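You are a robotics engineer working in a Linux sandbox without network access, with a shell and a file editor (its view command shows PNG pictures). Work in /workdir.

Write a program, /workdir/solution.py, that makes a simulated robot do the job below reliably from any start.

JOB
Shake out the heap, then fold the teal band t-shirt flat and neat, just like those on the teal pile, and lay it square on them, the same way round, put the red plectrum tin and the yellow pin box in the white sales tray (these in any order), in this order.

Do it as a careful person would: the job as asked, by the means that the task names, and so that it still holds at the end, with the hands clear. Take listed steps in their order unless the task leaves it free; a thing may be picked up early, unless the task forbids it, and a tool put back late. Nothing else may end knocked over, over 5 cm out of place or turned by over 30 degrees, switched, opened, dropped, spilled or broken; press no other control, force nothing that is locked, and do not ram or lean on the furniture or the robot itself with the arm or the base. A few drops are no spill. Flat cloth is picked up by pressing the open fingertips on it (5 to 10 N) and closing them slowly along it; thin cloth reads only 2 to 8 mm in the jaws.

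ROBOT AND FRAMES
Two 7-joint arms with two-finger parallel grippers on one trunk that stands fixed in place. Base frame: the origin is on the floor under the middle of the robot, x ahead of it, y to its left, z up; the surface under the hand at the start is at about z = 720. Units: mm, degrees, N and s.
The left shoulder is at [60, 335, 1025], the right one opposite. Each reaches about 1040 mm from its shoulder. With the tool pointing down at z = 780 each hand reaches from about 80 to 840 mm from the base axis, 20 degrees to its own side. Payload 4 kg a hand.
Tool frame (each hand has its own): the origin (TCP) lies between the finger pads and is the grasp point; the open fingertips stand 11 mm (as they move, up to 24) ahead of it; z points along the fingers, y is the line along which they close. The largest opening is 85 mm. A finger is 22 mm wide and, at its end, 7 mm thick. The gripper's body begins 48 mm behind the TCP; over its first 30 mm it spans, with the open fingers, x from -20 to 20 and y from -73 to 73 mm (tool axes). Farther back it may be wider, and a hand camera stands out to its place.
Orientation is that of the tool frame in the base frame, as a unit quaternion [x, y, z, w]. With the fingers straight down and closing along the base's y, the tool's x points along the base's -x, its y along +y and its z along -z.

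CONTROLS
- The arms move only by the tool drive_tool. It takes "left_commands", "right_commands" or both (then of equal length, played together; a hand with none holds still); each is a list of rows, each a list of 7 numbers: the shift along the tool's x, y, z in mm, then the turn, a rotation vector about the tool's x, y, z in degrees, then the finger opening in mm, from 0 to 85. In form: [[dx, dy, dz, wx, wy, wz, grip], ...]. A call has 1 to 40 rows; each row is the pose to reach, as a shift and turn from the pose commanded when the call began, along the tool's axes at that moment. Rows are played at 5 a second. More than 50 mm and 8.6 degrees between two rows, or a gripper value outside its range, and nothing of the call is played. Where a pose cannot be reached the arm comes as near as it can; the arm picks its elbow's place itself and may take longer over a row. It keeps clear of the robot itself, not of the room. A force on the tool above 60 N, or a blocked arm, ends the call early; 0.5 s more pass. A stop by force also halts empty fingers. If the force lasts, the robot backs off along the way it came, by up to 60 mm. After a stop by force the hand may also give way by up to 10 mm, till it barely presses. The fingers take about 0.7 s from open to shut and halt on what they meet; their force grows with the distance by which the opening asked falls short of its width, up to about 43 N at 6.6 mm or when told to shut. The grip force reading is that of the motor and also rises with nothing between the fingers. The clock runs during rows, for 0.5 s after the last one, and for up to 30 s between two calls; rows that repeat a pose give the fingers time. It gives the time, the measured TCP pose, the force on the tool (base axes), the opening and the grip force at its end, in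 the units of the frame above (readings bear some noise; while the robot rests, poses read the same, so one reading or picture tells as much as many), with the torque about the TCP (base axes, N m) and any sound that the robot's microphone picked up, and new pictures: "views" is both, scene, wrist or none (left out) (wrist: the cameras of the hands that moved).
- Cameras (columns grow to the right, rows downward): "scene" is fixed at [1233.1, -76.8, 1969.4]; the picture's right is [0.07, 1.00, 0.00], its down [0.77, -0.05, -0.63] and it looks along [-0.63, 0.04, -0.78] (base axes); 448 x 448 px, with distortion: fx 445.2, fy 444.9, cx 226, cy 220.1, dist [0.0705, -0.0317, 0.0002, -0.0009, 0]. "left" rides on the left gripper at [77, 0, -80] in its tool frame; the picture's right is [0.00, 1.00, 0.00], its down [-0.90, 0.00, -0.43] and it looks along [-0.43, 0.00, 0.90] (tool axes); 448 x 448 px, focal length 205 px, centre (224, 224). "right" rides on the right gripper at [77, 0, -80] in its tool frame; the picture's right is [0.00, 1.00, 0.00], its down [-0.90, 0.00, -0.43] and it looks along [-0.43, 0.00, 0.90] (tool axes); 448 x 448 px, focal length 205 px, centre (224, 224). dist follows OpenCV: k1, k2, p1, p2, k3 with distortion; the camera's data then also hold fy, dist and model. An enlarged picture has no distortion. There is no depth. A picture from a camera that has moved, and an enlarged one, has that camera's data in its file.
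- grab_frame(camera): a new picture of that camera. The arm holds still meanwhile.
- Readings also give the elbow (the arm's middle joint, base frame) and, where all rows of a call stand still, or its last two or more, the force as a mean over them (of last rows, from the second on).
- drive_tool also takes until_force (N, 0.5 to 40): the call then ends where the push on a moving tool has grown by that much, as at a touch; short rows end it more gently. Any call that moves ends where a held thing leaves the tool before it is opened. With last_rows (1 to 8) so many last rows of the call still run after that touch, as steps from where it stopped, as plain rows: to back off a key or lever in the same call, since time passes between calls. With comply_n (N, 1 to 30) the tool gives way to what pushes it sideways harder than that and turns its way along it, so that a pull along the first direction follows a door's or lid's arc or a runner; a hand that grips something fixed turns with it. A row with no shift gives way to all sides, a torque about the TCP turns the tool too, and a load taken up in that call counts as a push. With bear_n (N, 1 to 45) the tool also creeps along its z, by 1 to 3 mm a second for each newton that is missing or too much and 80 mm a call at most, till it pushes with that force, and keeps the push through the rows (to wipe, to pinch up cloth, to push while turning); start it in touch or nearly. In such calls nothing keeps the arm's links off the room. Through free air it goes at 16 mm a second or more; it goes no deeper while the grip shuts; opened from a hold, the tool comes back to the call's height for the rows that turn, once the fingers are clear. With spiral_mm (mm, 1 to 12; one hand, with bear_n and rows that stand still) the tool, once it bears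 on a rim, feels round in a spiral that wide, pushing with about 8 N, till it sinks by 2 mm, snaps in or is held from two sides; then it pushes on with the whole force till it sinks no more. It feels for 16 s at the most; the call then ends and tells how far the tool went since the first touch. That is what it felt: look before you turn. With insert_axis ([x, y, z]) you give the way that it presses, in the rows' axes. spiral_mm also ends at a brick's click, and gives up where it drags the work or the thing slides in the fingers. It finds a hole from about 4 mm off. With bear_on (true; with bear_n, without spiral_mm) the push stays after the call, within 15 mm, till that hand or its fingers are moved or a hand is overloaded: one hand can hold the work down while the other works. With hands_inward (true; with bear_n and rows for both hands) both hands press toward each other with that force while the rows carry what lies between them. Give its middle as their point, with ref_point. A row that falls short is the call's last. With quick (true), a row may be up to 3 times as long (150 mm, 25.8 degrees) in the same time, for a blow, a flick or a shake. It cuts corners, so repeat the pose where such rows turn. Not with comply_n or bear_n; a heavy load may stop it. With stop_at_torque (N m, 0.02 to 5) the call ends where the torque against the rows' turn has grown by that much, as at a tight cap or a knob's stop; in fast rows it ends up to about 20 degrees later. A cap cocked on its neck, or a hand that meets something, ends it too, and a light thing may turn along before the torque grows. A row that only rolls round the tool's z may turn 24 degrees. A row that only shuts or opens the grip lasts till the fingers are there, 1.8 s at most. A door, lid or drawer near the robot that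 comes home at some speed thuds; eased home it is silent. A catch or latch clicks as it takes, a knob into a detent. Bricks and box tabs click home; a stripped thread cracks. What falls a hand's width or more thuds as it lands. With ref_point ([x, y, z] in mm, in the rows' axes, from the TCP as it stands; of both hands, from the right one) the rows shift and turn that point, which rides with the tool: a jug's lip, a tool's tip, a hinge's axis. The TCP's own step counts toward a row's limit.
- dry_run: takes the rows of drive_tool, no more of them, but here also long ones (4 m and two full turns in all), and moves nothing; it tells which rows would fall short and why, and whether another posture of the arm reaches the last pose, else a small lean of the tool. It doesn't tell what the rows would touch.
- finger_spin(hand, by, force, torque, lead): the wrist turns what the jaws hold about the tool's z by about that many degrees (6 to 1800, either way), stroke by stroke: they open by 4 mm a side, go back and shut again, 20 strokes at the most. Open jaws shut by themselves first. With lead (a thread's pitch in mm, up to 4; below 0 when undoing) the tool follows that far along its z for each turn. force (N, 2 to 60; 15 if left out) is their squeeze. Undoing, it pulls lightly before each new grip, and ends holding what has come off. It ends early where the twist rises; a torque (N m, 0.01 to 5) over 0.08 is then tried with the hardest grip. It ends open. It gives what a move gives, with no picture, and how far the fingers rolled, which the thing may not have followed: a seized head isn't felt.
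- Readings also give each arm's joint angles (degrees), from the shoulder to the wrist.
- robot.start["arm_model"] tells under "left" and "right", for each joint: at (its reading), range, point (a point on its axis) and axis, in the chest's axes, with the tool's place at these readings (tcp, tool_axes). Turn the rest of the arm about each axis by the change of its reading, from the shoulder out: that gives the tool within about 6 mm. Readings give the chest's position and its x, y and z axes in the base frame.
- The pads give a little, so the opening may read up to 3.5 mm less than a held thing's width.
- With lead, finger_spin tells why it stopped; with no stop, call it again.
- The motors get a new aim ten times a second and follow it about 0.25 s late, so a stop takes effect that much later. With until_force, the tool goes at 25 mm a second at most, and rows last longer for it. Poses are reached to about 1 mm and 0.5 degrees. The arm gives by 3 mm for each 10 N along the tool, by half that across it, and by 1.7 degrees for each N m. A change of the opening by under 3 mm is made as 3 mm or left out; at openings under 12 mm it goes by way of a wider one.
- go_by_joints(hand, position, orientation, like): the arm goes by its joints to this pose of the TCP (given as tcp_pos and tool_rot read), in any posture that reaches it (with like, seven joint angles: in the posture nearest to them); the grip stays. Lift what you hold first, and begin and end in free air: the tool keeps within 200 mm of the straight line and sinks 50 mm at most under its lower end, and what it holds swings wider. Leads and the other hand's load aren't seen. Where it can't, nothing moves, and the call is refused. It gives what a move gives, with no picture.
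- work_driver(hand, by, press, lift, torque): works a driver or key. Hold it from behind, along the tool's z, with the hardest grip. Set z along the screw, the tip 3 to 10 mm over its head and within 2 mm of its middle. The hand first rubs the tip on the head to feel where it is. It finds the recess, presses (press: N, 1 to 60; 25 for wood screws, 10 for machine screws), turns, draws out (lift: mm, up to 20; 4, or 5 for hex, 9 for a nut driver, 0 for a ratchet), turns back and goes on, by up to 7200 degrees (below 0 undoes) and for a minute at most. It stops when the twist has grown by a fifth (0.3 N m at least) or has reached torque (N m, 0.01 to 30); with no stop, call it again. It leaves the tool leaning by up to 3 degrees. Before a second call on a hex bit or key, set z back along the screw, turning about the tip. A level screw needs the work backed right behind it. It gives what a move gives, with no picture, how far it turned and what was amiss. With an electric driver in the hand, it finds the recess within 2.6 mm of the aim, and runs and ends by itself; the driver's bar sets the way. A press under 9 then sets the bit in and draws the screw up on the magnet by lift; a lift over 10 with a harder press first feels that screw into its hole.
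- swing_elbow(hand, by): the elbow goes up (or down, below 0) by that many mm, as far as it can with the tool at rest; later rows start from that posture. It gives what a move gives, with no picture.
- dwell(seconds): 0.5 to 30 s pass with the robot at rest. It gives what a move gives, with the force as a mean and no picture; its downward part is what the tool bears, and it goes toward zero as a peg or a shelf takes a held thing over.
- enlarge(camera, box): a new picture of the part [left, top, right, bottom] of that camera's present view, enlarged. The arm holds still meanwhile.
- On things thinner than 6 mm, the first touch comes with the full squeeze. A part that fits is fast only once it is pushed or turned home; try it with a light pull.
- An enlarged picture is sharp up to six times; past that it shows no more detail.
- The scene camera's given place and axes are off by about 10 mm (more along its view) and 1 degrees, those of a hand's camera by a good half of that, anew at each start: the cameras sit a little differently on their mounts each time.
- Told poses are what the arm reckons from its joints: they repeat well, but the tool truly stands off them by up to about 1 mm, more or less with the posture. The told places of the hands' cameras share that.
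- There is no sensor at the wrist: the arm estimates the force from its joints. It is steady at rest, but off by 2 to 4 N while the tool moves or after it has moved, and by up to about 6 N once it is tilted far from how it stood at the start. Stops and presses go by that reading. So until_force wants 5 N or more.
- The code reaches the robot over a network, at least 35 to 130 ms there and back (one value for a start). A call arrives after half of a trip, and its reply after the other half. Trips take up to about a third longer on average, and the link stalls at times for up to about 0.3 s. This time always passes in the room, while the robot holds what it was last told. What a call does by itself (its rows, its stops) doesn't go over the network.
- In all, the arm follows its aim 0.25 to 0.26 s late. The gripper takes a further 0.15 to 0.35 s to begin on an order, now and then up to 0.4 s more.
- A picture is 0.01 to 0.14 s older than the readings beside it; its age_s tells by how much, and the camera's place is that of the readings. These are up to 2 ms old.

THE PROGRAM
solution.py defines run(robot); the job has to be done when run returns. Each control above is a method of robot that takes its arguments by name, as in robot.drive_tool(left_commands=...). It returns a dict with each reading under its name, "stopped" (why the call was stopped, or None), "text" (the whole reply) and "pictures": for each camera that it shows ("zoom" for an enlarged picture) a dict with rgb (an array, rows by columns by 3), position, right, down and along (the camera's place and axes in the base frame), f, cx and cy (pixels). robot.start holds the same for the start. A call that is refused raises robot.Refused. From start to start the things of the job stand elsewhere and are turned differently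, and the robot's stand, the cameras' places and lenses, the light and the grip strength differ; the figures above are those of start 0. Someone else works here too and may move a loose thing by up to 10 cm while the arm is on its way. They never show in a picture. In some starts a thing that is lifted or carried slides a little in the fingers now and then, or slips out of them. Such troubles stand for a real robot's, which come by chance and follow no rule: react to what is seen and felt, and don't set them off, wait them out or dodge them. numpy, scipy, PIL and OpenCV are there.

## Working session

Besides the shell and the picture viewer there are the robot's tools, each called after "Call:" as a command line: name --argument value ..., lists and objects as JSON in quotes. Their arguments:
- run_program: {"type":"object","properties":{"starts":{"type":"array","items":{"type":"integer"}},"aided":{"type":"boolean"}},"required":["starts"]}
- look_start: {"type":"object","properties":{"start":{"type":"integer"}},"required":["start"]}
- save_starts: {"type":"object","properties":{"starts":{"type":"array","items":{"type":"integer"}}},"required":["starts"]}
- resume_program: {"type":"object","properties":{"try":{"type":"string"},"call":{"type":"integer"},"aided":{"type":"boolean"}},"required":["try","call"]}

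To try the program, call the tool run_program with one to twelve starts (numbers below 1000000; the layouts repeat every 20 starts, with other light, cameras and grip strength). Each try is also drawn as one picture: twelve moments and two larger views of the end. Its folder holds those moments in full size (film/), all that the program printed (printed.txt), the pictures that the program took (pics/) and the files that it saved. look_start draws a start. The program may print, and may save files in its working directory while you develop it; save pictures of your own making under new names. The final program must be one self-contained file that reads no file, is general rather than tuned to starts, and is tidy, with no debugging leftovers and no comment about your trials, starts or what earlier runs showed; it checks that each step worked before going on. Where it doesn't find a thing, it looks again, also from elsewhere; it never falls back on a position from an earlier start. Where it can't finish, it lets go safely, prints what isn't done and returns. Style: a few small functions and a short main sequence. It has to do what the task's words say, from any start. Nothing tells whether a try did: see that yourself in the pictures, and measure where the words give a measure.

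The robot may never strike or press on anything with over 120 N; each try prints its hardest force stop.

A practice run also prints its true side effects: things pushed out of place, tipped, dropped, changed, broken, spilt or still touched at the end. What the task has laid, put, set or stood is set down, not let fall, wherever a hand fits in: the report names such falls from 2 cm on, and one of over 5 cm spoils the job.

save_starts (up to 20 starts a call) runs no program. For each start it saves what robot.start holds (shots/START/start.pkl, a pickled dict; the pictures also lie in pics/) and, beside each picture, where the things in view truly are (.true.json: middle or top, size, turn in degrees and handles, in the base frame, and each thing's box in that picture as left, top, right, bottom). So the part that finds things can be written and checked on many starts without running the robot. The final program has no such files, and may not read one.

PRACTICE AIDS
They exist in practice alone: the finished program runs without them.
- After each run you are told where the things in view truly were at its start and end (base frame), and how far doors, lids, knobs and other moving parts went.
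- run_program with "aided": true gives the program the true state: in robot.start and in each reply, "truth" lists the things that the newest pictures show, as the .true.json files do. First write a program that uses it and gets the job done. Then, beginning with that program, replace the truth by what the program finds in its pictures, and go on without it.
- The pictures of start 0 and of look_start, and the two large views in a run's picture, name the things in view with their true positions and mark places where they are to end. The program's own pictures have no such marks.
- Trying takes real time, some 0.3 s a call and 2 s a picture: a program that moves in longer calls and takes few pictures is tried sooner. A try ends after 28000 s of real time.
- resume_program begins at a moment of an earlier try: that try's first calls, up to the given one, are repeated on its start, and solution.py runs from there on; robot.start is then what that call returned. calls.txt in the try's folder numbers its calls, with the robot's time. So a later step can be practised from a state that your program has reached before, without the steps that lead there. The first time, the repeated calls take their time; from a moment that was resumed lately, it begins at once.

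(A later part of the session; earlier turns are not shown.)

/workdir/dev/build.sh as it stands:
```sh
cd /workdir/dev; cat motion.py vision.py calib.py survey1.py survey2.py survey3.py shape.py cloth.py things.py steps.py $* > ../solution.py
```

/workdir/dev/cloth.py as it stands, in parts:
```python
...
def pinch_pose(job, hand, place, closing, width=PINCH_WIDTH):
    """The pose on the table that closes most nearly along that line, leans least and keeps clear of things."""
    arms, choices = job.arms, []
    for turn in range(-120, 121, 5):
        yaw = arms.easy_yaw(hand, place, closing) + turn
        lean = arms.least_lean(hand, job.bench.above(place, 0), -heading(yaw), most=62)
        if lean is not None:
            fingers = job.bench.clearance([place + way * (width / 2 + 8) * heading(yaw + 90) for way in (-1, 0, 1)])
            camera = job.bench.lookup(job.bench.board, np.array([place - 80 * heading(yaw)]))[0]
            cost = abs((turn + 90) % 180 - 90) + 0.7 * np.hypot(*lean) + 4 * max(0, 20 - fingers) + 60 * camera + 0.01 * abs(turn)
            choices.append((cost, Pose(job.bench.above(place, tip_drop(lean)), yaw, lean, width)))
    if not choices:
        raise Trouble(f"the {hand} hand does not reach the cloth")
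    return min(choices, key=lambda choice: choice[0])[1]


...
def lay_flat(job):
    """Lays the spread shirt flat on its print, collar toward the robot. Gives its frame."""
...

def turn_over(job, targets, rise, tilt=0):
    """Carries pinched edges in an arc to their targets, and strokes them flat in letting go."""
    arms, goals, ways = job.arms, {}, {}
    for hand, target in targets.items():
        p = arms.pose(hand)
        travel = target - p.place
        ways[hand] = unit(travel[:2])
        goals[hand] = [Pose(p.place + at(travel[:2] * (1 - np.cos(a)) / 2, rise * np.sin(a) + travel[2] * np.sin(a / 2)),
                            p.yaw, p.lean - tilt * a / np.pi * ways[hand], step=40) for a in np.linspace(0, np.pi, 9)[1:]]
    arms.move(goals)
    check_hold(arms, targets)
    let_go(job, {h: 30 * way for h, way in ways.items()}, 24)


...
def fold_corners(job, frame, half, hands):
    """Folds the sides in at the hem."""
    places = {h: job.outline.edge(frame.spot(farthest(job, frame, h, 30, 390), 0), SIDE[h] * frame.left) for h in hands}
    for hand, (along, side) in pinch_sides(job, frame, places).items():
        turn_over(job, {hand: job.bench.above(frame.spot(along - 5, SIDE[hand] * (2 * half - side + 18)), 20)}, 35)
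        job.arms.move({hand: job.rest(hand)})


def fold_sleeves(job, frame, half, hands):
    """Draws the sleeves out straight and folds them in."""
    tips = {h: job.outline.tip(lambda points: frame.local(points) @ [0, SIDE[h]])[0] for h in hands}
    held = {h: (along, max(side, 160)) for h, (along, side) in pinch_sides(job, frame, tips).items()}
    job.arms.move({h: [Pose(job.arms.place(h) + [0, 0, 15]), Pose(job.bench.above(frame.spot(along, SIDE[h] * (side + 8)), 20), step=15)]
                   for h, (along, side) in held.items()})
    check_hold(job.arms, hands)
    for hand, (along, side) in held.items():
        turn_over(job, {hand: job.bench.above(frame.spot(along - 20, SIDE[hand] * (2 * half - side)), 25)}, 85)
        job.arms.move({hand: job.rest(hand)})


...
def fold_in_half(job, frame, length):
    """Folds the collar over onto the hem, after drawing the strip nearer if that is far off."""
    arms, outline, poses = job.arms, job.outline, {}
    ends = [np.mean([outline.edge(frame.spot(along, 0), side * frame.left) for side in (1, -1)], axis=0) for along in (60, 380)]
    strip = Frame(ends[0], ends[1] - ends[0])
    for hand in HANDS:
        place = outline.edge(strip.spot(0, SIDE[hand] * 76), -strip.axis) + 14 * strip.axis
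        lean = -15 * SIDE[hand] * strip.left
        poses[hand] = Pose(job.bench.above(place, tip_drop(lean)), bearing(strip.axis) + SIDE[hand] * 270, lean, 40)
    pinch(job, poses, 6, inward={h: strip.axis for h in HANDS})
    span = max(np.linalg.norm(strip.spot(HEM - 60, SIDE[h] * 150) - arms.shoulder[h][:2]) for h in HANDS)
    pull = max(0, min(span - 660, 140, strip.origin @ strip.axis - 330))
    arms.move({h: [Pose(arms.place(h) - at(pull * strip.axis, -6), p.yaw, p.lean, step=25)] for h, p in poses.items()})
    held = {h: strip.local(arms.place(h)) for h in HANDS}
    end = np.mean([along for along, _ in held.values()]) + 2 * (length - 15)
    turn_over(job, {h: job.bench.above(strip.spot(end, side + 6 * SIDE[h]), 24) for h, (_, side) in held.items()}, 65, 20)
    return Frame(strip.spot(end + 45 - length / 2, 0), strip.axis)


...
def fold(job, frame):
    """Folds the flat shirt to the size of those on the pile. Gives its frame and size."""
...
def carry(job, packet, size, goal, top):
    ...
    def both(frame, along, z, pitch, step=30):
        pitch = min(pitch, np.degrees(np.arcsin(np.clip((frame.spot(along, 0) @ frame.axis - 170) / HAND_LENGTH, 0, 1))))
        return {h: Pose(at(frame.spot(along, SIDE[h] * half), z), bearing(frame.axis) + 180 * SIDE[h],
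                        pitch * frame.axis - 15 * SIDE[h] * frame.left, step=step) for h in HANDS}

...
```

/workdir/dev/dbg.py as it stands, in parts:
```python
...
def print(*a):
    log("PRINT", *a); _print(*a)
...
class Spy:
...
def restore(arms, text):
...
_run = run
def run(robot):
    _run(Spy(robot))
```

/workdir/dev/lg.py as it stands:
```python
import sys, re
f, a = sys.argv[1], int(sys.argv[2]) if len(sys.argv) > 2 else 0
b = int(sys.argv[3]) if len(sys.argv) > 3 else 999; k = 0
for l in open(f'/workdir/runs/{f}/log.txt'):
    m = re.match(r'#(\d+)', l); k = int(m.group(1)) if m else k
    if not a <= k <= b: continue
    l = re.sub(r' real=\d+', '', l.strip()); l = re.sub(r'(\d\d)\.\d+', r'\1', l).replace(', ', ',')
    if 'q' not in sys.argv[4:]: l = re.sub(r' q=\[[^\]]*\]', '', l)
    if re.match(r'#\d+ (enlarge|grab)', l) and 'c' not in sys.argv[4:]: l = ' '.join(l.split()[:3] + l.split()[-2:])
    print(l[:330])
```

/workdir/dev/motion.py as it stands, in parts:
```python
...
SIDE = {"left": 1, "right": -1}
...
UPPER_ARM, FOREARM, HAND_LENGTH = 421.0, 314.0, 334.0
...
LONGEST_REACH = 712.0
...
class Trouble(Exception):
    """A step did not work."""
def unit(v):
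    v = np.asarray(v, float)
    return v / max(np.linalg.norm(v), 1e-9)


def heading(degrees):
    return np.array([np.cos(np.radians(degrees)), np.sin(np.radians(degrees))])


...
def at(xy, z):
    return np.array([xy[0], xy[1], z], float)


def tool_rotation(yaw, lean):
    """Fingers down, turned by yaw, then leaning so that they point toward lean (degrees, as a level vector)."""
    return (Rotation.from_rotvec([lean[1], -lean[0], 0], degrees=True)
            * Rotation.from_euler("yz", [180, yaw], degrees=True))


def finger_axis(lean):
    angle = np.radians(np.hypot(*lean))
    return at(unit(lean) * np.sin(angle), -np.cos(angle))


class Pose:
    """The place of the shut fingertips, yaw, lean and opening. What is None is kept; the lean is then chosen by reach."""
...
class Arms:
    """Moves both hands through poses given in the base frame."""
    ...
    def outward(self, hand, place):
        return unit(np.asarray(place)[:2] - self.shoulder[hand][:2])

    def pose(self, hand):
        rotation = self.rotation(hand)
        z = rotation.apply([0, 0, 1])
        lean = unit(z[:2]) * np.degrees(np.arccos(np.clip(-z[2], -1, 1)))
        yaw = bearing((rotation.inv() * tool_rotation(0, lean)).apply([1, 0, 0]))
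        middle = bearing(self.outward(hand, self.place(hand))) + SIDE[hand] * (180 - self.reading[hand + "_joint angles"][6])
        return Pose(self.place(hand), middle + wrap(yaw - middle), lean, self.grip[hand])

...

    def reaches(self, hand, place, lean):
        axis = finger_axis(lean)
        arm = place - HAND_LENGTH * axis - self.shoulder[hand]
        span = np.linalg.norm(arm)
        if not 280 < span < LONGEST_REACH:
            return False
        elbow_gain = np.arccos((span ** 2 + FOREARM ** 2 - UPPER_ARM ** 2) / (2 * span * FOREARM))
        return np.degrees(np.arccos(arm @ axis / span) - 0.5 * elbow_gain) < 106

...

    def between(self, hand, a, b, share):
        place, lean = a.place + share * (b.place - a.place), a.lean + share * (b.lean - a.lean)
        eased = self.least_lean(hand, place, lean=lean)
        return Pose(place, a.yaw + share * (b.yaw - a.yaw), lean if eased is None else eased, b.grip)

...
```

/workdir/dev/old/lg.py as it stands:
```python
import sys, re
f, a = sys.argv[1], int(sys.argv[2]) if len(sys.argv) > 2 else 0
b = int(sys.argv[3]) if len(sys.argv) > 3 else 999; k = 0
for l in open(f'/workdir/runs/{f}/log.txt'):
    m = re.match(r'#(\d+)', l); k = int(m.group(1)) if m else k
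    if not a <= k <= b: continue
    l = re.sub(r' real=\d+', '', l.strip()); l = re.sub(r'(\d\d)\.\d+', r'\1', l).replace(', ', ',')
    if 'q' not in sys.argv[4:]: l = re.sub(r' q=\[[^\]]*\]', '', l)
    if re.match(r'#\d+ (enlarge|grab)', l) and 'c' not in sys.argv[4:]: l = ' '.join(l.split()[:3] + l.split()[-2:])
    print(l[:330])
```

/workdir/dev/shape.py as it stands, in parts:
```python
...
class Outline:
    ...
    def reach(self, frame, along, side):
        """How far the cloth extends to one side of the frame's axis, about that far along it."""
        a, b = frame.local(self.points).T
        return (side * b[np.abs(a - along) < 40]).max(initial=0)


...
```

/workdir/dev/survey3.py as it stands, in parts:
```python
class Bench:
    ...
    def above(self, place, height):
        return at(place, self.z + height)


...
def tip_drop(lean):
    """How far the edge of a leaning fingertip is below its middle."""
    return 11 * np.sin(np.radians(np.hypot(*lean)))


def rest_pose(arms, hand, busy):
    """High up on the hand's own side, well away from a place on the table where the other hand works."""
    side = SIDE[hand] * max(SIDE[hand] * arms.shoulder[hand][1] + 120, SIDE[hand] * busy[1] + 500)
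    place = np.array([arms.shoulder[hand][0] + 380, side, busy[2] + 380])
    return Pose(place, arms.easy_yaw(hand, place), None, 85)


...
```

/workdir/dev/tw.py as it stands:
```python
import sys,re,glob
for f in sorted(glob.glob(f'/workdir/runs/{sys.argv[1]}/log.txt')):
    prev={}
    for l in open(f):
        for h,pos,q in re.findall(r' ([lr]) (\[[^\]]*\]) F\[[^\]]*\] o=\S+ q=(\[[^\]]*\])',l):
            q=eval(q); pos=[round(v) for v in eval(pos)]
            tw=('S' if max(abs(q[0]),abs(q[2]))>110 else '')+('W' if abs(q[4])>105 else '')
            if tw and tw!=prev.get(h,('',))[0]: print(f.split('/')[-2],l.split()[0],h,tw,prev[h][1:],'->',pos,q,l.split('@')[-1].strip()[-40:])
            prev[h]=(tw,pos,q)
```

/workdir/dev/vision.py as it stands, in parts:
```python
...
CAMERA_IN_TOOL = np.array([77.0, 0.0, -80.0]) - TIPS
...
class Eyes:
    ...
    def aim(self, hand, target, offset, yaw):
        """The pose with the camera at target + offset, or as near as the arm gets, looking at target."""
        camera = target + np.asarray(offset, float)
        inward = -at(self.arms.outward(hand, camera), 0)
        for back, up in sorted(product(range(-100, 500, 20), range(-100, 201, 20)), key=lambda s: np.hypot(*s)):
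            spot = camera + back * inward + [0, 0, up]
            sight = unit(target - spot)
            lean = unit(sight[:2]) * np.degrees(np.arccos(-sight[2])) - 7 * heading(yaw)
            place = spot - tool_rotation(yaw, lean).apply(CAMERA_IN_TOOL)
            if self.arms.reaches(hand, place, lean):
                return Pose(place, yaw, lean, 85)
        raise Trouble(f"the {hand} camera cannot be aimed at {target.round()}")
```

```bash
cd /workdir && sed -i 's/prev\[h\]\[1:\]/prev.get(h,"?")[1:]/' dev/tw.py; python dev/tw.py '03[56]*' | sed 's/, /,/g'
```

```text
035_start13 #49 l W ([702,151,1120],[-5,45,-42,37,14,86,-20]) -> [721,63,745] [26,66,-15,95,131,52,-152] lay_flat/lay_from_hem/pinch
035_start18 #1 l S  -> [201,661,1064] [-132,54,-114,98,41,89,64] _job_init/survey
035_start18 #20 r S ([348,-254,1076],[98,-22,58,109,23,78,-45]) -> [463,-248,873] [148,-43,114,109,46,60,-54] _job_init/feel_top
035_start18 #49 l W ([475,327,1123],[-23,11,-10,84,-19,83,16]) -> [441,193,757] [19,84,-53,138,116,118,-176] lay_flat/lay_from_hem/pinch
035_start18 #53 l S ([443,191,744],[19,86,-51,137,118,118,-176]) -> [458,323,1217] [-55,40,-123,80,54,106,-55] lay_flat/lay_from_hem
035_start2 #49 l W ([636,143,1140],[-8,41,-52,44,19,90,-28]) -> [561,33,748] [36,66,-25,112,121,74,-162] lay_flat/lay_from_hem/pinch
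035_start2 #105 r W ([607,-401,1003],[-7,16,16,123,76,-28,-74]) -> [749,-423,847] [-1,52,28,74,125,-50,-138] stack/carry
035_start2 #136 r W ([555,-524,786],[10,51,53,113,93,-44,-91]) -> [554,-524,895] [16,40,64,108,114,-50,-109] fill_tray/release
035_start2 #151 r W ([566,-470,786],[16,49,51,115,93,-38,-98]) -> [565,-469,895] [25,38,64,110,116,-46,-118] fill_tray/release
035_start7 #4 l S ([278,518,1070],[-74,-7,-14,111,-18,73,132]) -> [430,408,1029] [-140,-51,-76,91,-40,98,-52] _job_init/survey
035_start7 #15 l S ([400,174,1160],[-83,-14,-75,90,-31,86,-1]) -> [447,34,775] [-111,-59,-118,96,-59,62,3] _job_init/survey/feel_top
035_start7 #27 l S ([406,-9,1102],[-99,-36,-102,69,-38,96,31]) -> [412,244,767] [-128,-54,-115,121,-66,53,67] shake_out/string_out
035_start7 #31 l S ([344,6,1037],[-80,-36,-94,90,-34,81,-13]) -> [348,22,751] [-113,-46,-145,111,-44,37,89] shake_out/string_out/pinch_tips/pinch
035_start7 #49 r W ([437,-47,1139],[20,10,-11,82,-11,73,-29]) -> [436,-154,815] [51,45,-10,138,107,58,-175] lay_flat/lay_from_hem/pinch
035_start7 #76 r S ([337,-240,991],[-80,-28,-71,119,-29,66,12]) -> [396,-250,802] [-115,-43,-114,137,-83,30,55] fill_tray/take_thing
035_start7 #85 r S ([310,-411,991],[-107,-22,-62,123,-26,64,46]) -> [303,-439,991] [-112,-20,-63,123,-25,63,51] fill_tray/find_thing
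035_start7 #89 l S ([414,102,902],[-11,67,-98,103,66,92,-104]) -> [436,535,1123] [-68,56,-121,80,64,117,-56] 
035_start7 #89 r S ([309,-412,990],[-110,-26,-61,124,-30,66,52]) -> [435,-462,1124] [-142,-21,-94,85,-25,87,29] 
035_start9 #49 r S ([473,-393,1118],[-20,12,5,84,-22,84,27]) -> [407,-483,745] [-113,97,-62,136,-47,-20,156] lay_flat/lay_from_hem/pinch
035_start9 #52 r W ([406,-484,742],[-113,97,-62,136,-45,-20,155]) -> [473,-397,1218] [-74,26,-104,76,-144,-92,174] lay_flat/lay_from_hem
035_start9 #53 r SW ([473,-397,1218],[-74,26,-104,76,-144,-92,174]) -> [473,-396,1218] [-68,32,-111,76,-135,-98,166] lay_flat/lay_from_hem/shake
035_start9 #55 r W ([258,-391,1218],[-110,44,-175,111,-134,-102,142]) -> [507,-386,794] [-45,62,-69,103,-115,-66,148] set_down
035_start9 #57 r S ([507,-386,864],[-48,56,-75,100,-123,-72,152]) -> [392,-638,956] [-79,81,-123,94,-102,-117,175] fill_tray/find_thing
036_start18 #1 l S  -> [200,661,1064] [-132,54,-114,98,41,89,63] _job_init/survey
036_start18 #18 r S ([386,188,744],[79,66,48,70,-49,65,-21]) -> [348,-252,1077] [133,14,134,108,-11,74,3] _job_init/look
036_start18 #104 l W ([680,227,750],[-6,56,-16,80,-2,34,0]) -> [364,-176,990] [69,26,-10,103,-111,-41,58] stack/carry
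036_start18 #104 r S ([680,110,751],[28,68,-13,49,6,47,-34]) -> [360,-297,993] [161,16,176,138,-28,36,29] stack/carry
036_start18 #142 r S ([253,-115,992],[-48,-25,-74,118,-23,64,-21]) -> [310,-120,802] [-88,-37,-127,137,-60,13,3] fill_tray/take_thing
036_start4 #106 r W ([532,-397,1013],[-12,6,14,133,80,-28,-72]) -> [684,-422,847] [-3,44,24,90,122,-43,-128] stack/carry
036_start7 #4 l S ([278,518,1070],[-74,-7,-14,110,-18,74,133]) -> [430,408,1029] [-140,-51,-76,91,-40,98,-52] _job_init/survey
036_start7 #15 l S ([399,174,1159],[-82,-14,-74,90,-31,86,-1]) -> [446,35,774] [-111,-60,-118,96,-59,63,3] _job_init/survey/feel_top
036_start7 #27 l S ([407,61,1101],[-97,-33,-95,78,-35,93,34]) -> [411,316,770] [-138,-53,-114,123,-66,53,68] shake_out/string_out
036_start7 #107 l W ([694,135,751],[-2,61,-27,74,18,36,-25]) -> [431,-312,1005] [69,42,-9,76,-111,-45,71] stack/carry
036_start7 #107 r SW ([698,15,750],[18,65,-15,58,5,43,-24]) -> [414,-431,1010] [109,5,163,139,113,-46,-86] stack/carry
036_start7 #160 r S ([339,-237,991],[-77,-22,-74,119,-24,62,4]) -> [395,-250,802] [-119,-38,-122,138,-83,23,56] fill_tray/take_thing
036_start9 #39 r S ([334,-338,1038],[-59,-12,-45,115,-11,67,18]) -> [343,-352,750] [-148,-48,-122,136,-74,41,-4] shake_out/string_out/pinch_tips/pinch
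```

```bash
cd /workdir && python dev/lg.py 036_start1 58 96 q | cut -c1-230; grep -c arrive runs/036*/log.txt; python dev/lg.py 036_start13 55 80 q | cut -c1-230; cat dev/state.py
```

```text
#58 t=111 n=6 l [944,142,829] F[-0.6,0.9,-0.6] o=36 q=[6,75,-27,32,35,37,-24] r [944,-142,830] F[-1.5,0.5,2.1] o=36 q=[5,76,-32,32,41,38,-28] @lay_flat/lay_from_hem/let_go
#59 t=113 n=5 l [684,141,1122] F[0.3,0.4,1.6] o=85 q=[-2,48,-43,31,16,94,-22] r [668,-146,1140] F[-2.2,-0.5,0.1] o=85 q=[-6,44,-48,37,19,91,-24] @lay_flat/look
#60 enlarge left 748 @lay_flat/look
#61 enlarge right 748 @lay_flat/look
likeness 1.01 [-1.  0.]
flat True [555.   2.] -0.5 print False
#62 t=115 n=5 l [932,138,755] F[-1.3,1.0,2.4] o=36 q=[11,80,-20,31,42,37,-34] r [929,-131,753] F[-2.5,2.0,2.0] o=36 q=[11,80,-21,33,48,36,-40] @fold/fold_sides/fold_corners/pinch_sides/pinch
#63 t=116 n=3 l [931,137,746] F[-3.5,0.8,5.2] o=36 q=[11,81,-19,31,42,36,-35] r [928,-132,746] F[-4.0,-0.2,6.4] o=36 q=[11,80,-21,33,48,35,-41] @fold/fold_sides/fold_corners/pinch_sides/pinch
#64 t=120 n=9 l [933,123,747] F[-2.0,1.4,8.8] o=3.6 q=[13,82,-18,29,42,37,-36] r [931,-117,747] F[-3.7,-1.3,8.5] o=3.6 q=[13,81,-20,31,48,36,-42] @fold/fold_sides/fold_corners/pinch_sides/pinch
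pinched [array([392.,125.]),array([392.,117.])]
#65 t=122 n=8 l [924,70,750] F[-0.9,0.0,3.7] o=3.6 q=[18,80,-13,32,43,32,-45] @fold/fold_sides/fold_corners/turn_over
#66 t=125 n=8 l [920,40,822] F[-1.0,0.8,0.0] o=23 q=[20,75,-13,33,42,36,-45] @fold/fold_sides/fold_corners/turn_over/let_go
#67 t=127 n=8 l [434,497,1124] F[-2.3,0.8,-1.4] o=85 q=[-52,10,-33,84,6,80,-5] @fold/fold_sides/fold_corners
#68 t=130 n=8 r [923,-79,750] F[-1.9,-0.1,5.6] o=3.6 q=[17,80,-17,32,48,34,-46] @fold/fold_sides/fold_corners/turn_over
#69 t=132 n=8 r [917,-51,821] F[-3.3,-0.4,-0.6] o=23 q=[19,75,-16,32,46,38,-46] @fold/fold_sides/fold_corners/turn_over/let_go
#70 t=136 n=8 r [435,-499,1124] F[-3.0,2.1,-0.7] o=85 q=[-59,12,-43,83,9,81,-7] @fold/fold_sides/fold_corners
#71 t=138 n=6 l [685,142,1120] F[-2.1,1.6,0.1] o=85 q=[-1,48,-40,29,13,95,-21] r [669,-145,1137] F[-0.8,2.4,-0.6] o=85 q=[-5,44,-46,37,17,91,-24] @fold/fold_sides/look
#72 enlarge left 755 @fold/fold_sides/look
#73 enlarge right 755 @fold/fold_sides/look
#74 t=141 n=4 l [663,181,753] F[-0.5,1.6,0.5] o=36 q=[1,63,-28,65,29,59,-31] r [641,-174,751] F[-1.8,0.9,-2.2] o=36 q=[0,62,-32,70,34,57,-37] @fold/fold_sides/fold_sleeves/pinch_sides/pinch
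#75 t=142 n=3 l [663,181,746] F[-1.1,1.9,6.2] o=36 q=[1,63,-28,65,30,58,-31] r [642,-173,746] F[-3.2,0.7,8.6] o=36 q=[0,62,-32,70,34,57,-36] @fold/fold_sides/fold_sleeves/pinch_sides/pinch
#76 t=146 n=9 l [664,166,748] F[-1.7,2.3,8.5] o=4.5 q=[3,64,-28,64,29,59,-32] r [643,-159,747] F[-1.6,-1.8,7.8] o=4.5 q=[2,62,-32,69,34,57,-37] @fold/fold_sides/fold_sleeves/pinch_sides/pinch
pinched [array([108.,165.]),array([ 90.,161.])]
#77 t=147 n=2 l [663,173,757] F[-0.5,0.7,0.7] o=4.5 q=[2,63,-28,64,29,60,-30] r [641,-166,757] F[-0.9,1.9,-0.4] o=3.9 q=[1,62,-32,68,33,59,-36] @fold/fold_sides/fold_sleeves
#78 t=149 n=8 l [643,14,768] F[-1.2,2.0,0.0] o=4.5 q=[19,67,-27,50,27,68,-40] @fold/fold_sides/fold_sleeves/turn_over
#79 t=151 n=8 l [640,-15,843] F[-0.7,0.8,-0.3] o=24 q=[23,64,-27,41,24,79,-40] @fold/fold_sides/fold_sleeves/turn_over/let_go
#80 t=155 n=7 l [437,498,1124] F[-1.5,0.5,1.8] o=85 q=[-42,10,-22,83,4,81,-3] @fold/fold_sides/fold_sleeves
#81 t=157 n=8 r [625,-15,769] F[-1.5,0.8,-1.5] o=3.9 q=[18,65,-31,55,30,66,-45] @fold/fold_sides/fold_sleeves/turn_over
#82 t=160 n=8 r [622,14,844] F[-1.0,1.1,-1.1] o=24 q=[21,62,-32,47,29,77,-44] @fold/fold_sides/fold_sleeves/turn_over/let_go
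#83 t=163 n=7 r [435,-496,1123] F[-3.7,1.0,-1.3] o=85 q=[-49,10,-31,83,6,82,-5] @fold/fold_sides/fold_sleeves
#84 t=166 n=6 l [684,145,1120] F[0.0,1.4,-1.3] o=85 q=[0,46,-32,31,7,94,-19] r [666,-147,1140] F[-1.6,1.2,-0.9] o=85 q=[-4,41,-39,38,11,90,-22] @fold/fold_sides/look
#85 enlarge left 767 @fold/fold_sides/look
#86 enlarge right 767 @fold/fold_sides/look
widths [(30,69,-71),(100,78,-69),(170,80,-96),(250,79,-113),(330,99,-121),(400,106,-124)] 2 430
#87 t=168 n=6 l [633,82,754] F[-1.7,1.3,0.2] o=39 q=[24,58,16,71,-36,54,-81] r [625,-77,753] F[-1.5,3.0,-1.3] o=40 q=[28,57,22,76,-43,52,-82] @fold/fold_in_half/fold_in_half/pinch
#88 t=169 n=3 l [633,83,744] F[-1.4,1.0,3.2] o=39 q=[23,59,15,71,-36,53,-80] r [624,-78,744] F[-4.7,1.0,7.6] o=40 q=[28,58,21,76,-43,51,-81] @fold/fold_in_half/fold_in_half/pinch
#89 t=173 n=9 l [649,81,745] F[-7.4,0.2,9.1] o=1.5 q=[23,61,16,67,-35,56,-82] r [640,-77,746] F[-9.4,-1.3,8.3] o=2.4 q=[27,60,22,71,-42,55,-83] @fold/fold_in_half/fold_in_half/pinch
#90 t=175 n=6 l [510,89,745] F[0.1,0.2,1.2] o=1.5 q=[26,48,10,100,-40,36,-73] r [501,-72,745] F[-2.5,1.3,-1.0] o=2.7 q=[32,47,16,102,-48,34,-74] @fold/fold_in_half/fold_in_half
#91 t=179 n=14 l [897,74,765] F[-0.3,1.5,-0.7] o=1.5 q=[16,77,15,32,-38,42,-82] r [889,-100,763] F[-1.7,1.4,0.4] o=2.7 q=[17,76,23,34,-46,45,-84] @fold/fold_in_half/fold_in_half/turn_over
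#92 t=182 n=8 l [924,75,836] F[0.2,2.0,-3.6] o=23 q=[16,73,14,32,-38,40,-81] r [917,-102,837] F[-0.8,2.5,0.8] o=23 q=[16,72,22,33,-46,45,-84] @fold/fold_in_half/fold_in_half/turn_over/let_go
#93 t=184 n=6 l [759,130,1016] F[0.1,2.2,0.6] o=84 q=[-5,59,-49,33,20,80,-19] r [759,-147,1015] F[-0.4,1.4,0.8] o=85 q=[-6,57,-43,34,15,79,-16] @fold/find_packet/look
#94 enlarge left 777 @fold/find_packet/look
#95 enlarge right 777 @fold/find_packet/look
box [837.  -1.] 0.0 [194. 269.]
PRINT The folded shirt measures 194 x 269 mm,those on the pile 214 x 186 mm.
PRINT Starting the shirt again,as the folded shirt is not like those on the pile.
#96 t=187 n=5 l [755,122,1086] F[-1.1,2.0,-0.9] o=50 q=[7,50,-38,31,32,83,-25] r [755,-138,1088] F[-2.6,0.6,-1.5] o=50 q=[7,48,-32,33,27,82,-24] @set_down
PRINT GAVE UP the shirt is not folded and on the pile
runs/036_start1/log.txt:1
runs/036_start13/log.txt:12
runs/036_start18/log.txt:2
runs/036_start4/log.txt:2
runs/036_start7/log.txt:7
runs/036_start9/log.txt:3
#55 t=91 n=5 l [878,138,756] F[1.3,-0.2,3.1] o=35 q=[14,76,-9,32,21,48,-26] r [889,-131,756] F[0.0,-2.5,-0.2] o=36 q=[14,76,-8,33,20,44,-24] @lay_flat/lay_from_hem/pinch
#56 t=92 n=3 l [877,138,746] F[-0.8,0.7,5.5] o=36 q=[14,77,-9,32,21,47,-26] r [888,-132,747] F[-1.0,-1.1,6.5] o=36 q=[14,77,-8,34,20,42,-24] @lay_flat/lay_from_hem/pinch
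#57 t=95 n=9 l [878,134,747] F[0.1,-1.9,8.0] o=4.4 q=[14,77,-9,32,21,47,-26] r [889,-129,748] F[-0.1,1.3,8.7] o=4.4 q=[14,77,-8,34,20,42,-24] @lay_flat/lay_from_hem/pinch
#58 t=99 n=10 l [717,140,1212] F[-0.2,-1.3,-1.0] o=3.9 q=[11,37,-16,30,12,85,-18] r [712,-133,1213] F[0.4,-0.6,-1.3] o=3.9 q=[12,36,-14,32,11,84,-22] @lay_flat/lay_from_hem
#59 t=100 n=1 l [717,140,1214] F[-0.5,-1.3,-1.1] o=3.9 q=[12,37,-16,30,12,86,-18] r [712,-133,1213] F[0.3,-0.6,-1.3] o=3.9 q=[12,36,-14,32,11,84,-22] @lay_flat/lay_from_hem/arrive
#60 t=101 n=1 l [711,139,1220] F[0.4,-2.2,-0.5] o=3.9 q=[11,35,-16,33,12,84,-18] r [708,-136,1220] F[0.4,0.2,-2.0] o=3.9 q=[12,35,-14,33,11,84,-22] @lay_flat/lay_from_hem/arrive
#61 t=104 n=10 l [711,139,1220] F[-0.3,-1.6,0.2] o=3.9 q=[10,36,-18,33,13,84,-19] r [709,-137,1221] F[-0.7,-0.8,-1.1] o=3.9 q=[11,35,-16,34,12,83,-22] @lay_flat/lay_from_hem/shake
#62 enlarge scene 1210 @lay_flat/lay_from_hem/snap
#63 t=110 n=29 l [993,139,753] F[-1.7,-1.7,-0.8] o=4.4 q=[9,84,-9,30,18,14,-19] r [988,-141,753] F[-0.2,0.0,-0.7] o=3.9 q=[9,83,-8,32,17,12,-23] @lay_flat/lay_from_hem
#64 t=114 n=6 l [993,137,834] F[-1.8,0.2,0.2] o=36 q=[9,77,-10,32,17,18,-18] r [988,-142,827] F[0.2,-2.8,-0.9] o=36 q=[9,76,-8,36,16,16,-23] @lay_flat/lay_from_hem/let_go
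#65 t=117 n=5 l [702,150,1110] F[0.9,-0.4,1.1] o=85 q=[-2,44,-29,38,4,85,-16] r [700,-148,1116] F[-0.3,-0.3,0.3] o=85 q=[-1,43,-28,38,3,85,-17] @lay_flat/look
#66 enlarge left 744 @lay_flat/look
#67 enlarge right 744 @lay_flat/look
likeness 1.0 [-1.  0.]
flat True [609.   8.] -2.0 print False
#68 t=119 n=5 l [974,132,754] F[-1.4,-0.4,0.9] o=36 q=[16,82,2,31,27,21,-36] r [966,-137,756] F[0.9,-2.3,0.4] o=36 q=[18,81,5,32,28,23,-42] @fold/fold_sides/fold_corners/pinch_sides/pinch
#69 t=121 n=3 l [973,132,744] F[-2.6,-0.2,3.6] o=36 q=[16,83,2,30,27,20,-36] r [965,-137,745] F[0.4,-1.7,5.1] o=36 q=[18,82,5,32,28,22,-43] @fold/fold_sides/fold_corners/pinch_sides/pinch
#70 t=124 n=9 l [976,117,745] F[-3.2,2.4,8.6] o=4.4 q=[17,85,3,27,27,22,-37] r [967,-123,746] F[-0.8,-4.1,7.6] o=3.9 q=[19,84,6,29,28,24,-44] @fold/fold_sides/fold_corners/pinch_sides/pinch
pinched [array([382.,122.]),array([381.,119.])]
#71 t=126 n=8 l [966,70,747] F[-2.3,1.8,4.3] o=4.4 q=[23,84,12,31,28,17,-48] @fold/fold_sides/fold_corners/turn_over
#72 t=129 n=8 l [959,40,818] F[-2.5,-0.1,-3.5] o=24 q=[25,78,10,32,26,22,-46] @fold/fold_sides/fold_corners/turn_over/let_go
#73 t=132 n=8 l [436,481,1122] F[1.2,0.9,0.5] o=85 q=[-35,8,-15,85,2,80,-1] @fold/fold_sides/fold_corners
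#74 t=135 n=8 r [960,-81,747] F[-0.5,-1.8,3.6] o=3.7 q=[24,84,14,32,28,20,-54] @fold/fold_sides/fold_corners/turn_over
#75 t=137 n=8 r [955,-52,815] F[0.8,-2.4,-3.3] o=23 q=[26,78,12,31,27,26,-50] @fold/fold_sides/fold_corners/turn_over/let_go
#76 t=140 n=8 r [434,-517,1122] F[2.4,-0.3,-0.9] o=85 q=[-39,9,-15,83,2,80,-1] @fold/fold_sides/fold_corners
#77 t=143 n=6 l [704,151,1119] F[0.5,0.5,-0.7] o=84 q=[0,44,-24,35,0,87,-15] r [702,-151,1116] F[1.4,1.9,-0.8] o=85 q=[-1,44,-26,37,2,86,-17] @fold/fold_sides/look
#78 enlarge left 750 @fold/fold_sides/look
#79 enlarge right 750 @fold/fold_sides/look
#80 t=146 n=4 l [712,185,751] F[2.2,0.3,-0.6] o=36 q=[7,67,-14,49,15,66,-18] r [695,-193,750] F[0.9,-0.1,0.8] o=36 q=[6,64,-16,56,16,62,-22] @fold/fold_sides/fold_sleeves/pinch_sides/pinch
import sys, zlib, base64
open('/workdir/dev/_state.py','w').write('STATE = %r\n' % base64.b64encode(zlib.compress(open(f'/workdir/runs/{sys.argv[1]}/bench.pkl','rb').read())).decode())
```

```bash
cd /workdir && python - <<'E'
import sys; sys.path.insert(0,'dev'); from ed import sub
sub('motion.py',
('''def finger_axis(lean):
    angle = np.radians(np.hypot(*lean))
    return at(unit(lean) * np.sin(angle), -np.cos(angle))
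''','''def finger_axis(leans):
    angles = np.linalg.norm(leans, axis=-1, keepdims=True)
    return np.concatenate([np.radians(leans) * np.sinc(angles / 180), -np.cos(np.radians(angles))], axis=-1)
'''),
(("    def reaches(","    def between("),'''    def strain(self, hand, place, leans):
        """How near the arm comes to being folded up or upright, where it winds itself up; not a number if out of reach."""
        axes = finger_axis(leans)
        arm = place - HAND_LENGTH * axes - self.shoulder[hand]
        span = np.linalg.norm(arm, axis=-1)
        at_wrist, at_shoulder = (np.arccos(np.clip((span ** 2 + a ** 2 - b ** 2) / (2 * span * a), -1, 1))
                                 for a, b in ((FOREARM, UPPER_ARM), (UPPER_ARM, FOREARM)))
        bend = np.degrees(np.arccos(np.clip((arm * axes).sum(axis=-1) / span, -1, 1)) - 0.5 * at_wrist)
        rise = np.degrees(np.arcsin(arm[..., 2] / span) + at_shoulder)
        return np.where((280 < span) & (span < LONGEST_REACH) & (bend < 106), np.maximum(0, np.maximum(rise - 75, (340 - span) / 4)), np.nan)

    def least_lean(self, hand, place, way=None, lean=(0, 0), most=100, care=0.0):
        """The lean, with as little added along way as brings place into reach and, with care, eases the arm; else None."""
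        extras = np.arange(-min(most, 30), most + 1)
        leans = lean + np.outer(extras, self.outward(hand, place) if way is None else way)
        costs = np.abs(extras) + care * self.strain(hand, place, leans)
        return None if np.isnan(costs).all() else leans[np.nanargmin(costs)]

    def complete(self, hand, goal, before):
        place = before.place if goal.place is None else np.asarray(goal.place, float)
        lean = before.lean if goal.lean is None and goal.place is None else goal.lean
        wishes = [] if lean is None else [dict(lean=share * np.asarray(lean), most=45) for share in (1, 0.5)]
        leans = (self.least_lean(hand, place, **wish) for wish in [*wishes, dict(care=3)])
        lean = next((found for found in leans if found is not None), None)
        if lean is None:
            raise Trouble(f"the {hand} hand does not reach {place.round()}")
        return Pose(place, before.yaw if goal.yaw is None else goal.yaw, lean,
                    before.grip if goal.grip is None else goal.grip, goal.step)

'''))
sub('vision.py',
(("        camera = target + np.asarray(offset, float)\n        inward",None),'''        camera = target + np.asarray(offset, float)
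        inward, best, least = -at(self.arms.outward(hand, camera), 0), None, np.inf
        for back, up in sorted(product(range(-160, 500, 20), range(-100, 201, 20)), key=lambda s: np.hypot(*s)):
            if np.hypot(back, up) > least:
                break
            spot = camera + back * inward + [0, 0, up]
            sight = unit(target - spot)
            lean = unit(sight[:2]) * np.degrees(np.arccos(-sight[2])) - 7 * heading(yaw)
            place = spot - tool_rotation(yaw, lean).apply(CAMERA_IN_TOOL)
            if (cost := np.hypot(back, up) + 6 * self.arms.strain(hand, place, lean)) < least:
                best, least = Pose(place, yaw, lean, 85), cost
        if best is None:
            raise Trouble(f"the {hand} camera cannot be aimed at {target.round()}")
        return best
'''))
sub('survey3.py',("arms.shoulder[hand][0] + 380","arms.shoulder[hand][0] + 450"))
sub('cloth.py',
("-heading(yaw), most=62)","-heading(yaw), most=62, care=1)"),
('''def turn_over(job, targets, rise, tilt=0):
    """Carries pinched edges in an arc to their targets, and strokes them flat in letting go."""
    arms, goals, ways = job.arms, {}, {}
    for hand, target in targets.items():
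        p = arms.pose(hand)
        travel = target - p.place
''','''def turn_over(job, targets, height, rise, tilt=0):
    """Carries pinched edges in an arc to that height over their targets, and strokes them flat in letting go."""
    arms, goals, ways = job.arms, {}, {}
    for hand, target in targets.items():
        p = arms.pose(hand)
        lean = arms.complete(hand, Pose(job.bench.above(target, height), None, p.lean - tilt * unit(target - p.place[:2])), p).lean
        travel = job.bench.above(target, height + tip_drop(lean)) - p.place
'''),
("{hand: job.bench.above(frame.spot(along - 5, SIDE[hand] * (2 * half - side + 18)), 20)}, 35)","{hand: frame.spot(along - 5, SIDE[hand] * (2 * half - side + 14))}, 22, 30)"),
("{hand: job.bench.above(frame.spot(along - 20, SIDE[hand] * (2 * half - side)), 25)}, 85)","{hand: frame.spot(along - 20, SIDE[hand] * (2 * half - side))}, 27, 0.8 * (side - half) - 20)"),
("{h: job.bench.above(strip.spot(end, side + 6 * SIDE[h]), 24) for h, (_, side) in held.items()}, 65, 20)","{h: strip.spot(end, side + 6 * SIDE[h]) for h, (_, side) in held.items()}, 22, 65, 20)"),
("min(span - 660, 140,","min(span - 630, 170,"),
("@ frame.axis - 170) / HAND_LENGTH","@ frame.axis - 240) / HAND_LENGTH"),
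)
open('dev/state.py','w').write('''import sys, zlib, base64
S = [base64.b64encode(zlib.compress(open(f'/workdir/runs/{r}/bench.pkl','rb').read())).decode() for r in sys.argv[1:]]
open('/workdir/dev/_state.py','w').write('STATES = %r\\n' % S)
''')
open('dev/e1.py','w').write('''

def run(robot):
    robot = Spy(robot); arms = Arms(robot)
    job = restore(arms, STATES[0] if robot.start["time_s"] < 116 else STATES[1]); bench = job.bench
    try:
        frame = lay_flat(job); fold(job, frame)
    except Trouble as t: print("GAVE UP", t)
''')
E
grep -n "reaches" dev/{vision,survey3,cloth,steps}.py; sh dev/build.sh && python dev/dry.py 0 5 7 9 18 2>&1 | grep -v "^    [ry]\|folded shirt"; python dev/state.py 036_start1 036_start13; sh dev/build.sh dbg.py _state.py e1.py; sed -n '60,62p' runs/036_start1/calls.txt | cut -c1-150; sed -n '66,68p' runs/036_start13/calls.txt | cut -c1-150
```

```text
dev/cloth.py:169:    """Takes hold of the shirt where it reaches farthest toward the heap's side of the table."""
0 done t 202 work [404. -24.] depth 30.0 shift [0. 0.]
5 done t 233 work [595.  14.] depth 30.0 shift [-65. 200.]
7 done t 200 work [315. 100.] depth 30.0 shift [0. 0.]
9 done t 232 work [ 351. -265.] depth 75.0 shift [-50. 141.]
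18 done t 204 work [341. 186.] depth 120.0 shift [0. 0.]
60 113.2 s enlarge
61 113.3 s enlarge
62 115.5 s drive_tool
66 117.3 s enlarge
67 117.5 s enlarge
68 119.9 s drive_tool
```

```bash
cd /workdir && sed -i 's/< 116/< 112.5/' dev/e1.py && sh dev/build.sh dbg.py _state.py e1.py; sed -n '58p' runs/036_start1/calls.txt; sed -n '64p' runs/036_start13/calls.txt
```

```text
58 111.1 s drive_tool
64 114.1 s drive_tool
```

Call:
resume_program --try "runs/036_start1" --call 58 --aided true

```text
start 1: the program ran to its end; ended at 189 s after 42 calls; force stops 0; side effects: none; picture: runs/037_start1/film.png
truly, at the start (base frame, mm): teal band t-shirt middle [663.0, 411.0, 751.0], its own corners (two of the hem, then the upper outer ends) [[666.0, 343.0, 722.0], [661.0, 401.0, 721.0], [761.0, 446.0, 721.0], [589.0, 356.0, 721.0]], the middle of its top edge [671.0, 511.0, 722.0], 20% lying open; red plectrum tin middle [644.0, -385.0, 758.0], turned -101.0 degrees; tray top [632.0, -489.0, 752.0], turned -101.0 degrees; yellow pin box middle [659.0, -319.0, 759.0], turned -101.0 degrees; white sales tray middle [632.0, -489.0, 756.0], turned -101.0 degrees; folded teal t-shirt middle [804.0, -458.0, 800.0], turned -100.0 degrees; black merch board middle [759.0, -449.0, 734.0], turned -101.0 degrees; folded teal t-shirt middle [809.0, -462.0, 779.0], turned -99.0 degrees; folded teal t-shirt middle [802.0, -466.0, 758.0], turned -102.0 degrees
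truly, at the end (base frame, mm): teal band t-shirt middle [770.0, -6.0, 734.0], its own corners (two of the hem, then the upper outer ends) [[824.0, 20.0, 730.0], [808.0, -31.0, 728.0], [835.0, 8.0, 724.0], [758.0, 31.0, 729.0]], the middle of its top edge [888.0, -3.0, 722.0], 28% lying open; yellow pin box middle [659.0, -319.0, 759.0], turned -101.0 degrees; blue lead plug middle [820.0, 297.0, 727.0], turned -178.0 degrees; blue lead plug middle [890.0, 297.0, 727.0], turned -1.0 degrees; folded teal t-shirt middle [804.0, -458.0, 800.0], turned -100.0 degrees; folded teal t-shirt middle [809.0, -462.0, 779.0], turned -99.0 degrees; black merch board middle [759.0, -449.0, 734.0], turned -101.0 degrees; folded teal t-shirt middle [802.0, -466.0, 758.0], turned -102.0 degrees; red lead plug middle [970.0, 297.0, 727.0], turned -1.0 degrees
truly, parts that move: badge press plunger slides from 0 (shut) to 31 (open) mm: -0 at the start, -0 to -0 on the way, -0 at the end; badge die slide slides from 0 (shut) to 100 (open) mm: 0 at the start, 0 to 0 on the way, 0 at the end
The folded shirt measures 231 x 181 mm, those on the pile 214 x 186 mm.
```

```bash
cd /workdir && python dev/show.py 037_start1 4 420 0 ; grep -E "^(pinched|widths|box)" runs/037_start1/log.txt | sed 's/array//g'; python dev/lg.py 037_start1 4 42 | grep -v "look\|arrive" | cut -c1-170
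```

```text
pinched [([393., 125.]), ([393., 118.])]
pinched [([ 92., 167.]), ([ 82., 163.])]
widths [(30, 75, -89), (100, 76, -86), (170, 78, -86), (250, 85, -87), (330, 83, -93), (400, 80, -88)] -4 426
box [780.  -6.] 3.5 [231. 181.]
#4 t=116 n=5 l [934,138,757] F[-1.7,1.9,1.8] o=36 r [931,-132,756] F[0.1,0.5,3.3] o=36 @fold/fold_sides/fold_corners/pinch_sides/pinch
#5 t=117 n=3 l [933,138,746] F[-2.1,0.7,3.9] o=36 r [930,-132,746] F[-0.1,1.2,3.1] o=36 @fold/fold_sides/fold_corners/pinch_sides/pinch
#6 t=120 n=9 l [934,124,747] F[-2.2,1.6,8.3] o=3.6 r [932,-118,747] F[-3.7,-1.9,8.8] o=3.6 @fold/fold_sides/fold_corners/pinch_sides/pinch
pinched [array([393.,125.]),array([393.,118.])]
#7 t=123 n=8 l [926,65,757] F[-0.9,-0.4,0.3] o=3.6 @fold/fold_sides/fold_corners/turn_over
#10 t=128 n=8 l [924,37,840] F[0.4,0.4,-2.5] o=23 @fold/fold_sides/fold_corners/turn_over/let_go
#11 t=131 n=8 l [507,500,1121] F[0.6,0.9,1.3] o=85 @fold/fold_sides/fold_corners
#12 t=134 n=8 r [923,-74,757] F[-2.8,1.8,1.5] o=3.6 @fold/fold_sides/fold_corners/turn_over
#15 t=138 n=8 r [923,-46,840] F[-2.6,0.7,1.5] o=23 @fold/fold_sides/fold_corners/turn_over/let_go
#16 t=141 n=8 r [506,-498,1121] F[-1.9,2.1,-1.2] o=85 @fold/fold_sides/fold_corners
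#20 t=145 n=4 l [648,182,751] F[-0.6,1.5,1.6] o=36 r [633,-175,750] F[-1.6,0.3,0.0] o=35 @fold/fold_sides/fold_sleeves/pinch_sides/pinch
#21 t=146 n=3 l [647,183,746] F[-1.3,1.8,6.7] o=36 r [635,-174,746] F[-3.7,2.3,8.1] o=36 @fold/fold_sides/fold_sleeves/pinch_sides/pinch
#22 t=150 n=9 l [648,168,747] F[-1.2,3.6,7.9] o=4.5 r [635,-161,747] F[-3.0,-3.5,7.9] o=3.3 @fold/fold_sides/fold_sleeves/pinch_sides/pinch
pinched [array([ 92.,167.]),array([ 82.,163.])]
#23 t=151 n=2 l [646,175,757] F[-1.7,0.4,0.5] o=4.5 r [634,-167,758] F[-1.0,2.0,0.2] o=3.3 @fold/fold_sides/fold_sleeves
#24 t=153 n=8 l [627,12,771] F[-1.9,0.5,1.7] o=4.5 @fold/fold_sides/fold_sleeves/turn_over
#25 t=157 n=8 l [623,-18,845] F[0.0,1.5,-0.7] o=23 @fold/fold_sides/fold_sleeves/turn_over/let_go
#26 t=159 n=7 l [506,499,1122] F[0.2,1.7,0.4] o=85 @fold/fold_sides/fold_sleeves
#27 t=162 n=8 r [616,-14,770] F[-1.8,1.5,-0.3] o=3.3 @fold/fold_sides/fold_sleeves/turn_over
#28 t=164 n=8 r [613,14,846] F[-3.6,4.2,-1.9] o=24 @fold/fold_sides/fold_sleeves/turn_over/let_go
#29 t=167 n=7 r [507,-497,1122] F[-2.5,1.0,-2.2] o=84 @fold/fold_sides/fold_sleeves
widths [(30,75,-89),(100,76,-86),(170,78,-86),(250,85,-87),(330,83,-93),(400,80,-88)] -4 426
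#33 t=172 n=6 l [578,78,752] F[-2.6,0.2,1.0] o=40 r [588,-87,753] F[-2.2,1.1,-0.8] o=39 @fold/fold_in_half/fold_in_half/pinch
#34 t=173 n=3 l [579,78,746] F[-1.7,0.5,2.2] o=40 r [589,-87,745] F[-2.3,1.0,4.3] o=39 @fold/fold_in_half/fold_in_half/pinch
#35 t=175 n=3 l [579,78,744] F[-1.5,0.2,7.1] o=40 r [591,-87,745] F[-2.0,0.4,7.5] o=40 @fold/fold_in_half/fold_in_half/pinch
#36 t=177 n=9 l [597,77,746] F[-2.3,0.7,7.9] o=3.6 r [607,-85,748] F[-5.1,3.1,7.2] o=4.5 @fold/fold_in_half/fold_in_half/pinch
#37 t=180 n=7 l [426,78,747] F[-0.2,0.5,-0.4] o=3.6 r [436,-87,748] F[-0.1,1.5,-0.4] o=4.5 @fold/fold_in_half/fold_in_half
#38 t=184 n=14 l [827,87,768] F[0.8,0.6,1.3] o=3.6 r [827,-96,769] F[-1.9,3.1,0.8] o=4.5 @fold/fold_in_half/fold_in_half/turn_over
#39 t=186 n=8 l [853,89,841] F[0.1,1.3,-0.6] o=24 r [852,-97,841] F[-1.4,0.9,0.5] o=24 @fold/fold_in_half/fold_in_half/turn_over/let_go
box [780.  -6.] 3.5 [231. 181.]
PRINT The folded shirt measures 231 x 181 mm,those on the pile 214 x 186 mm.
```

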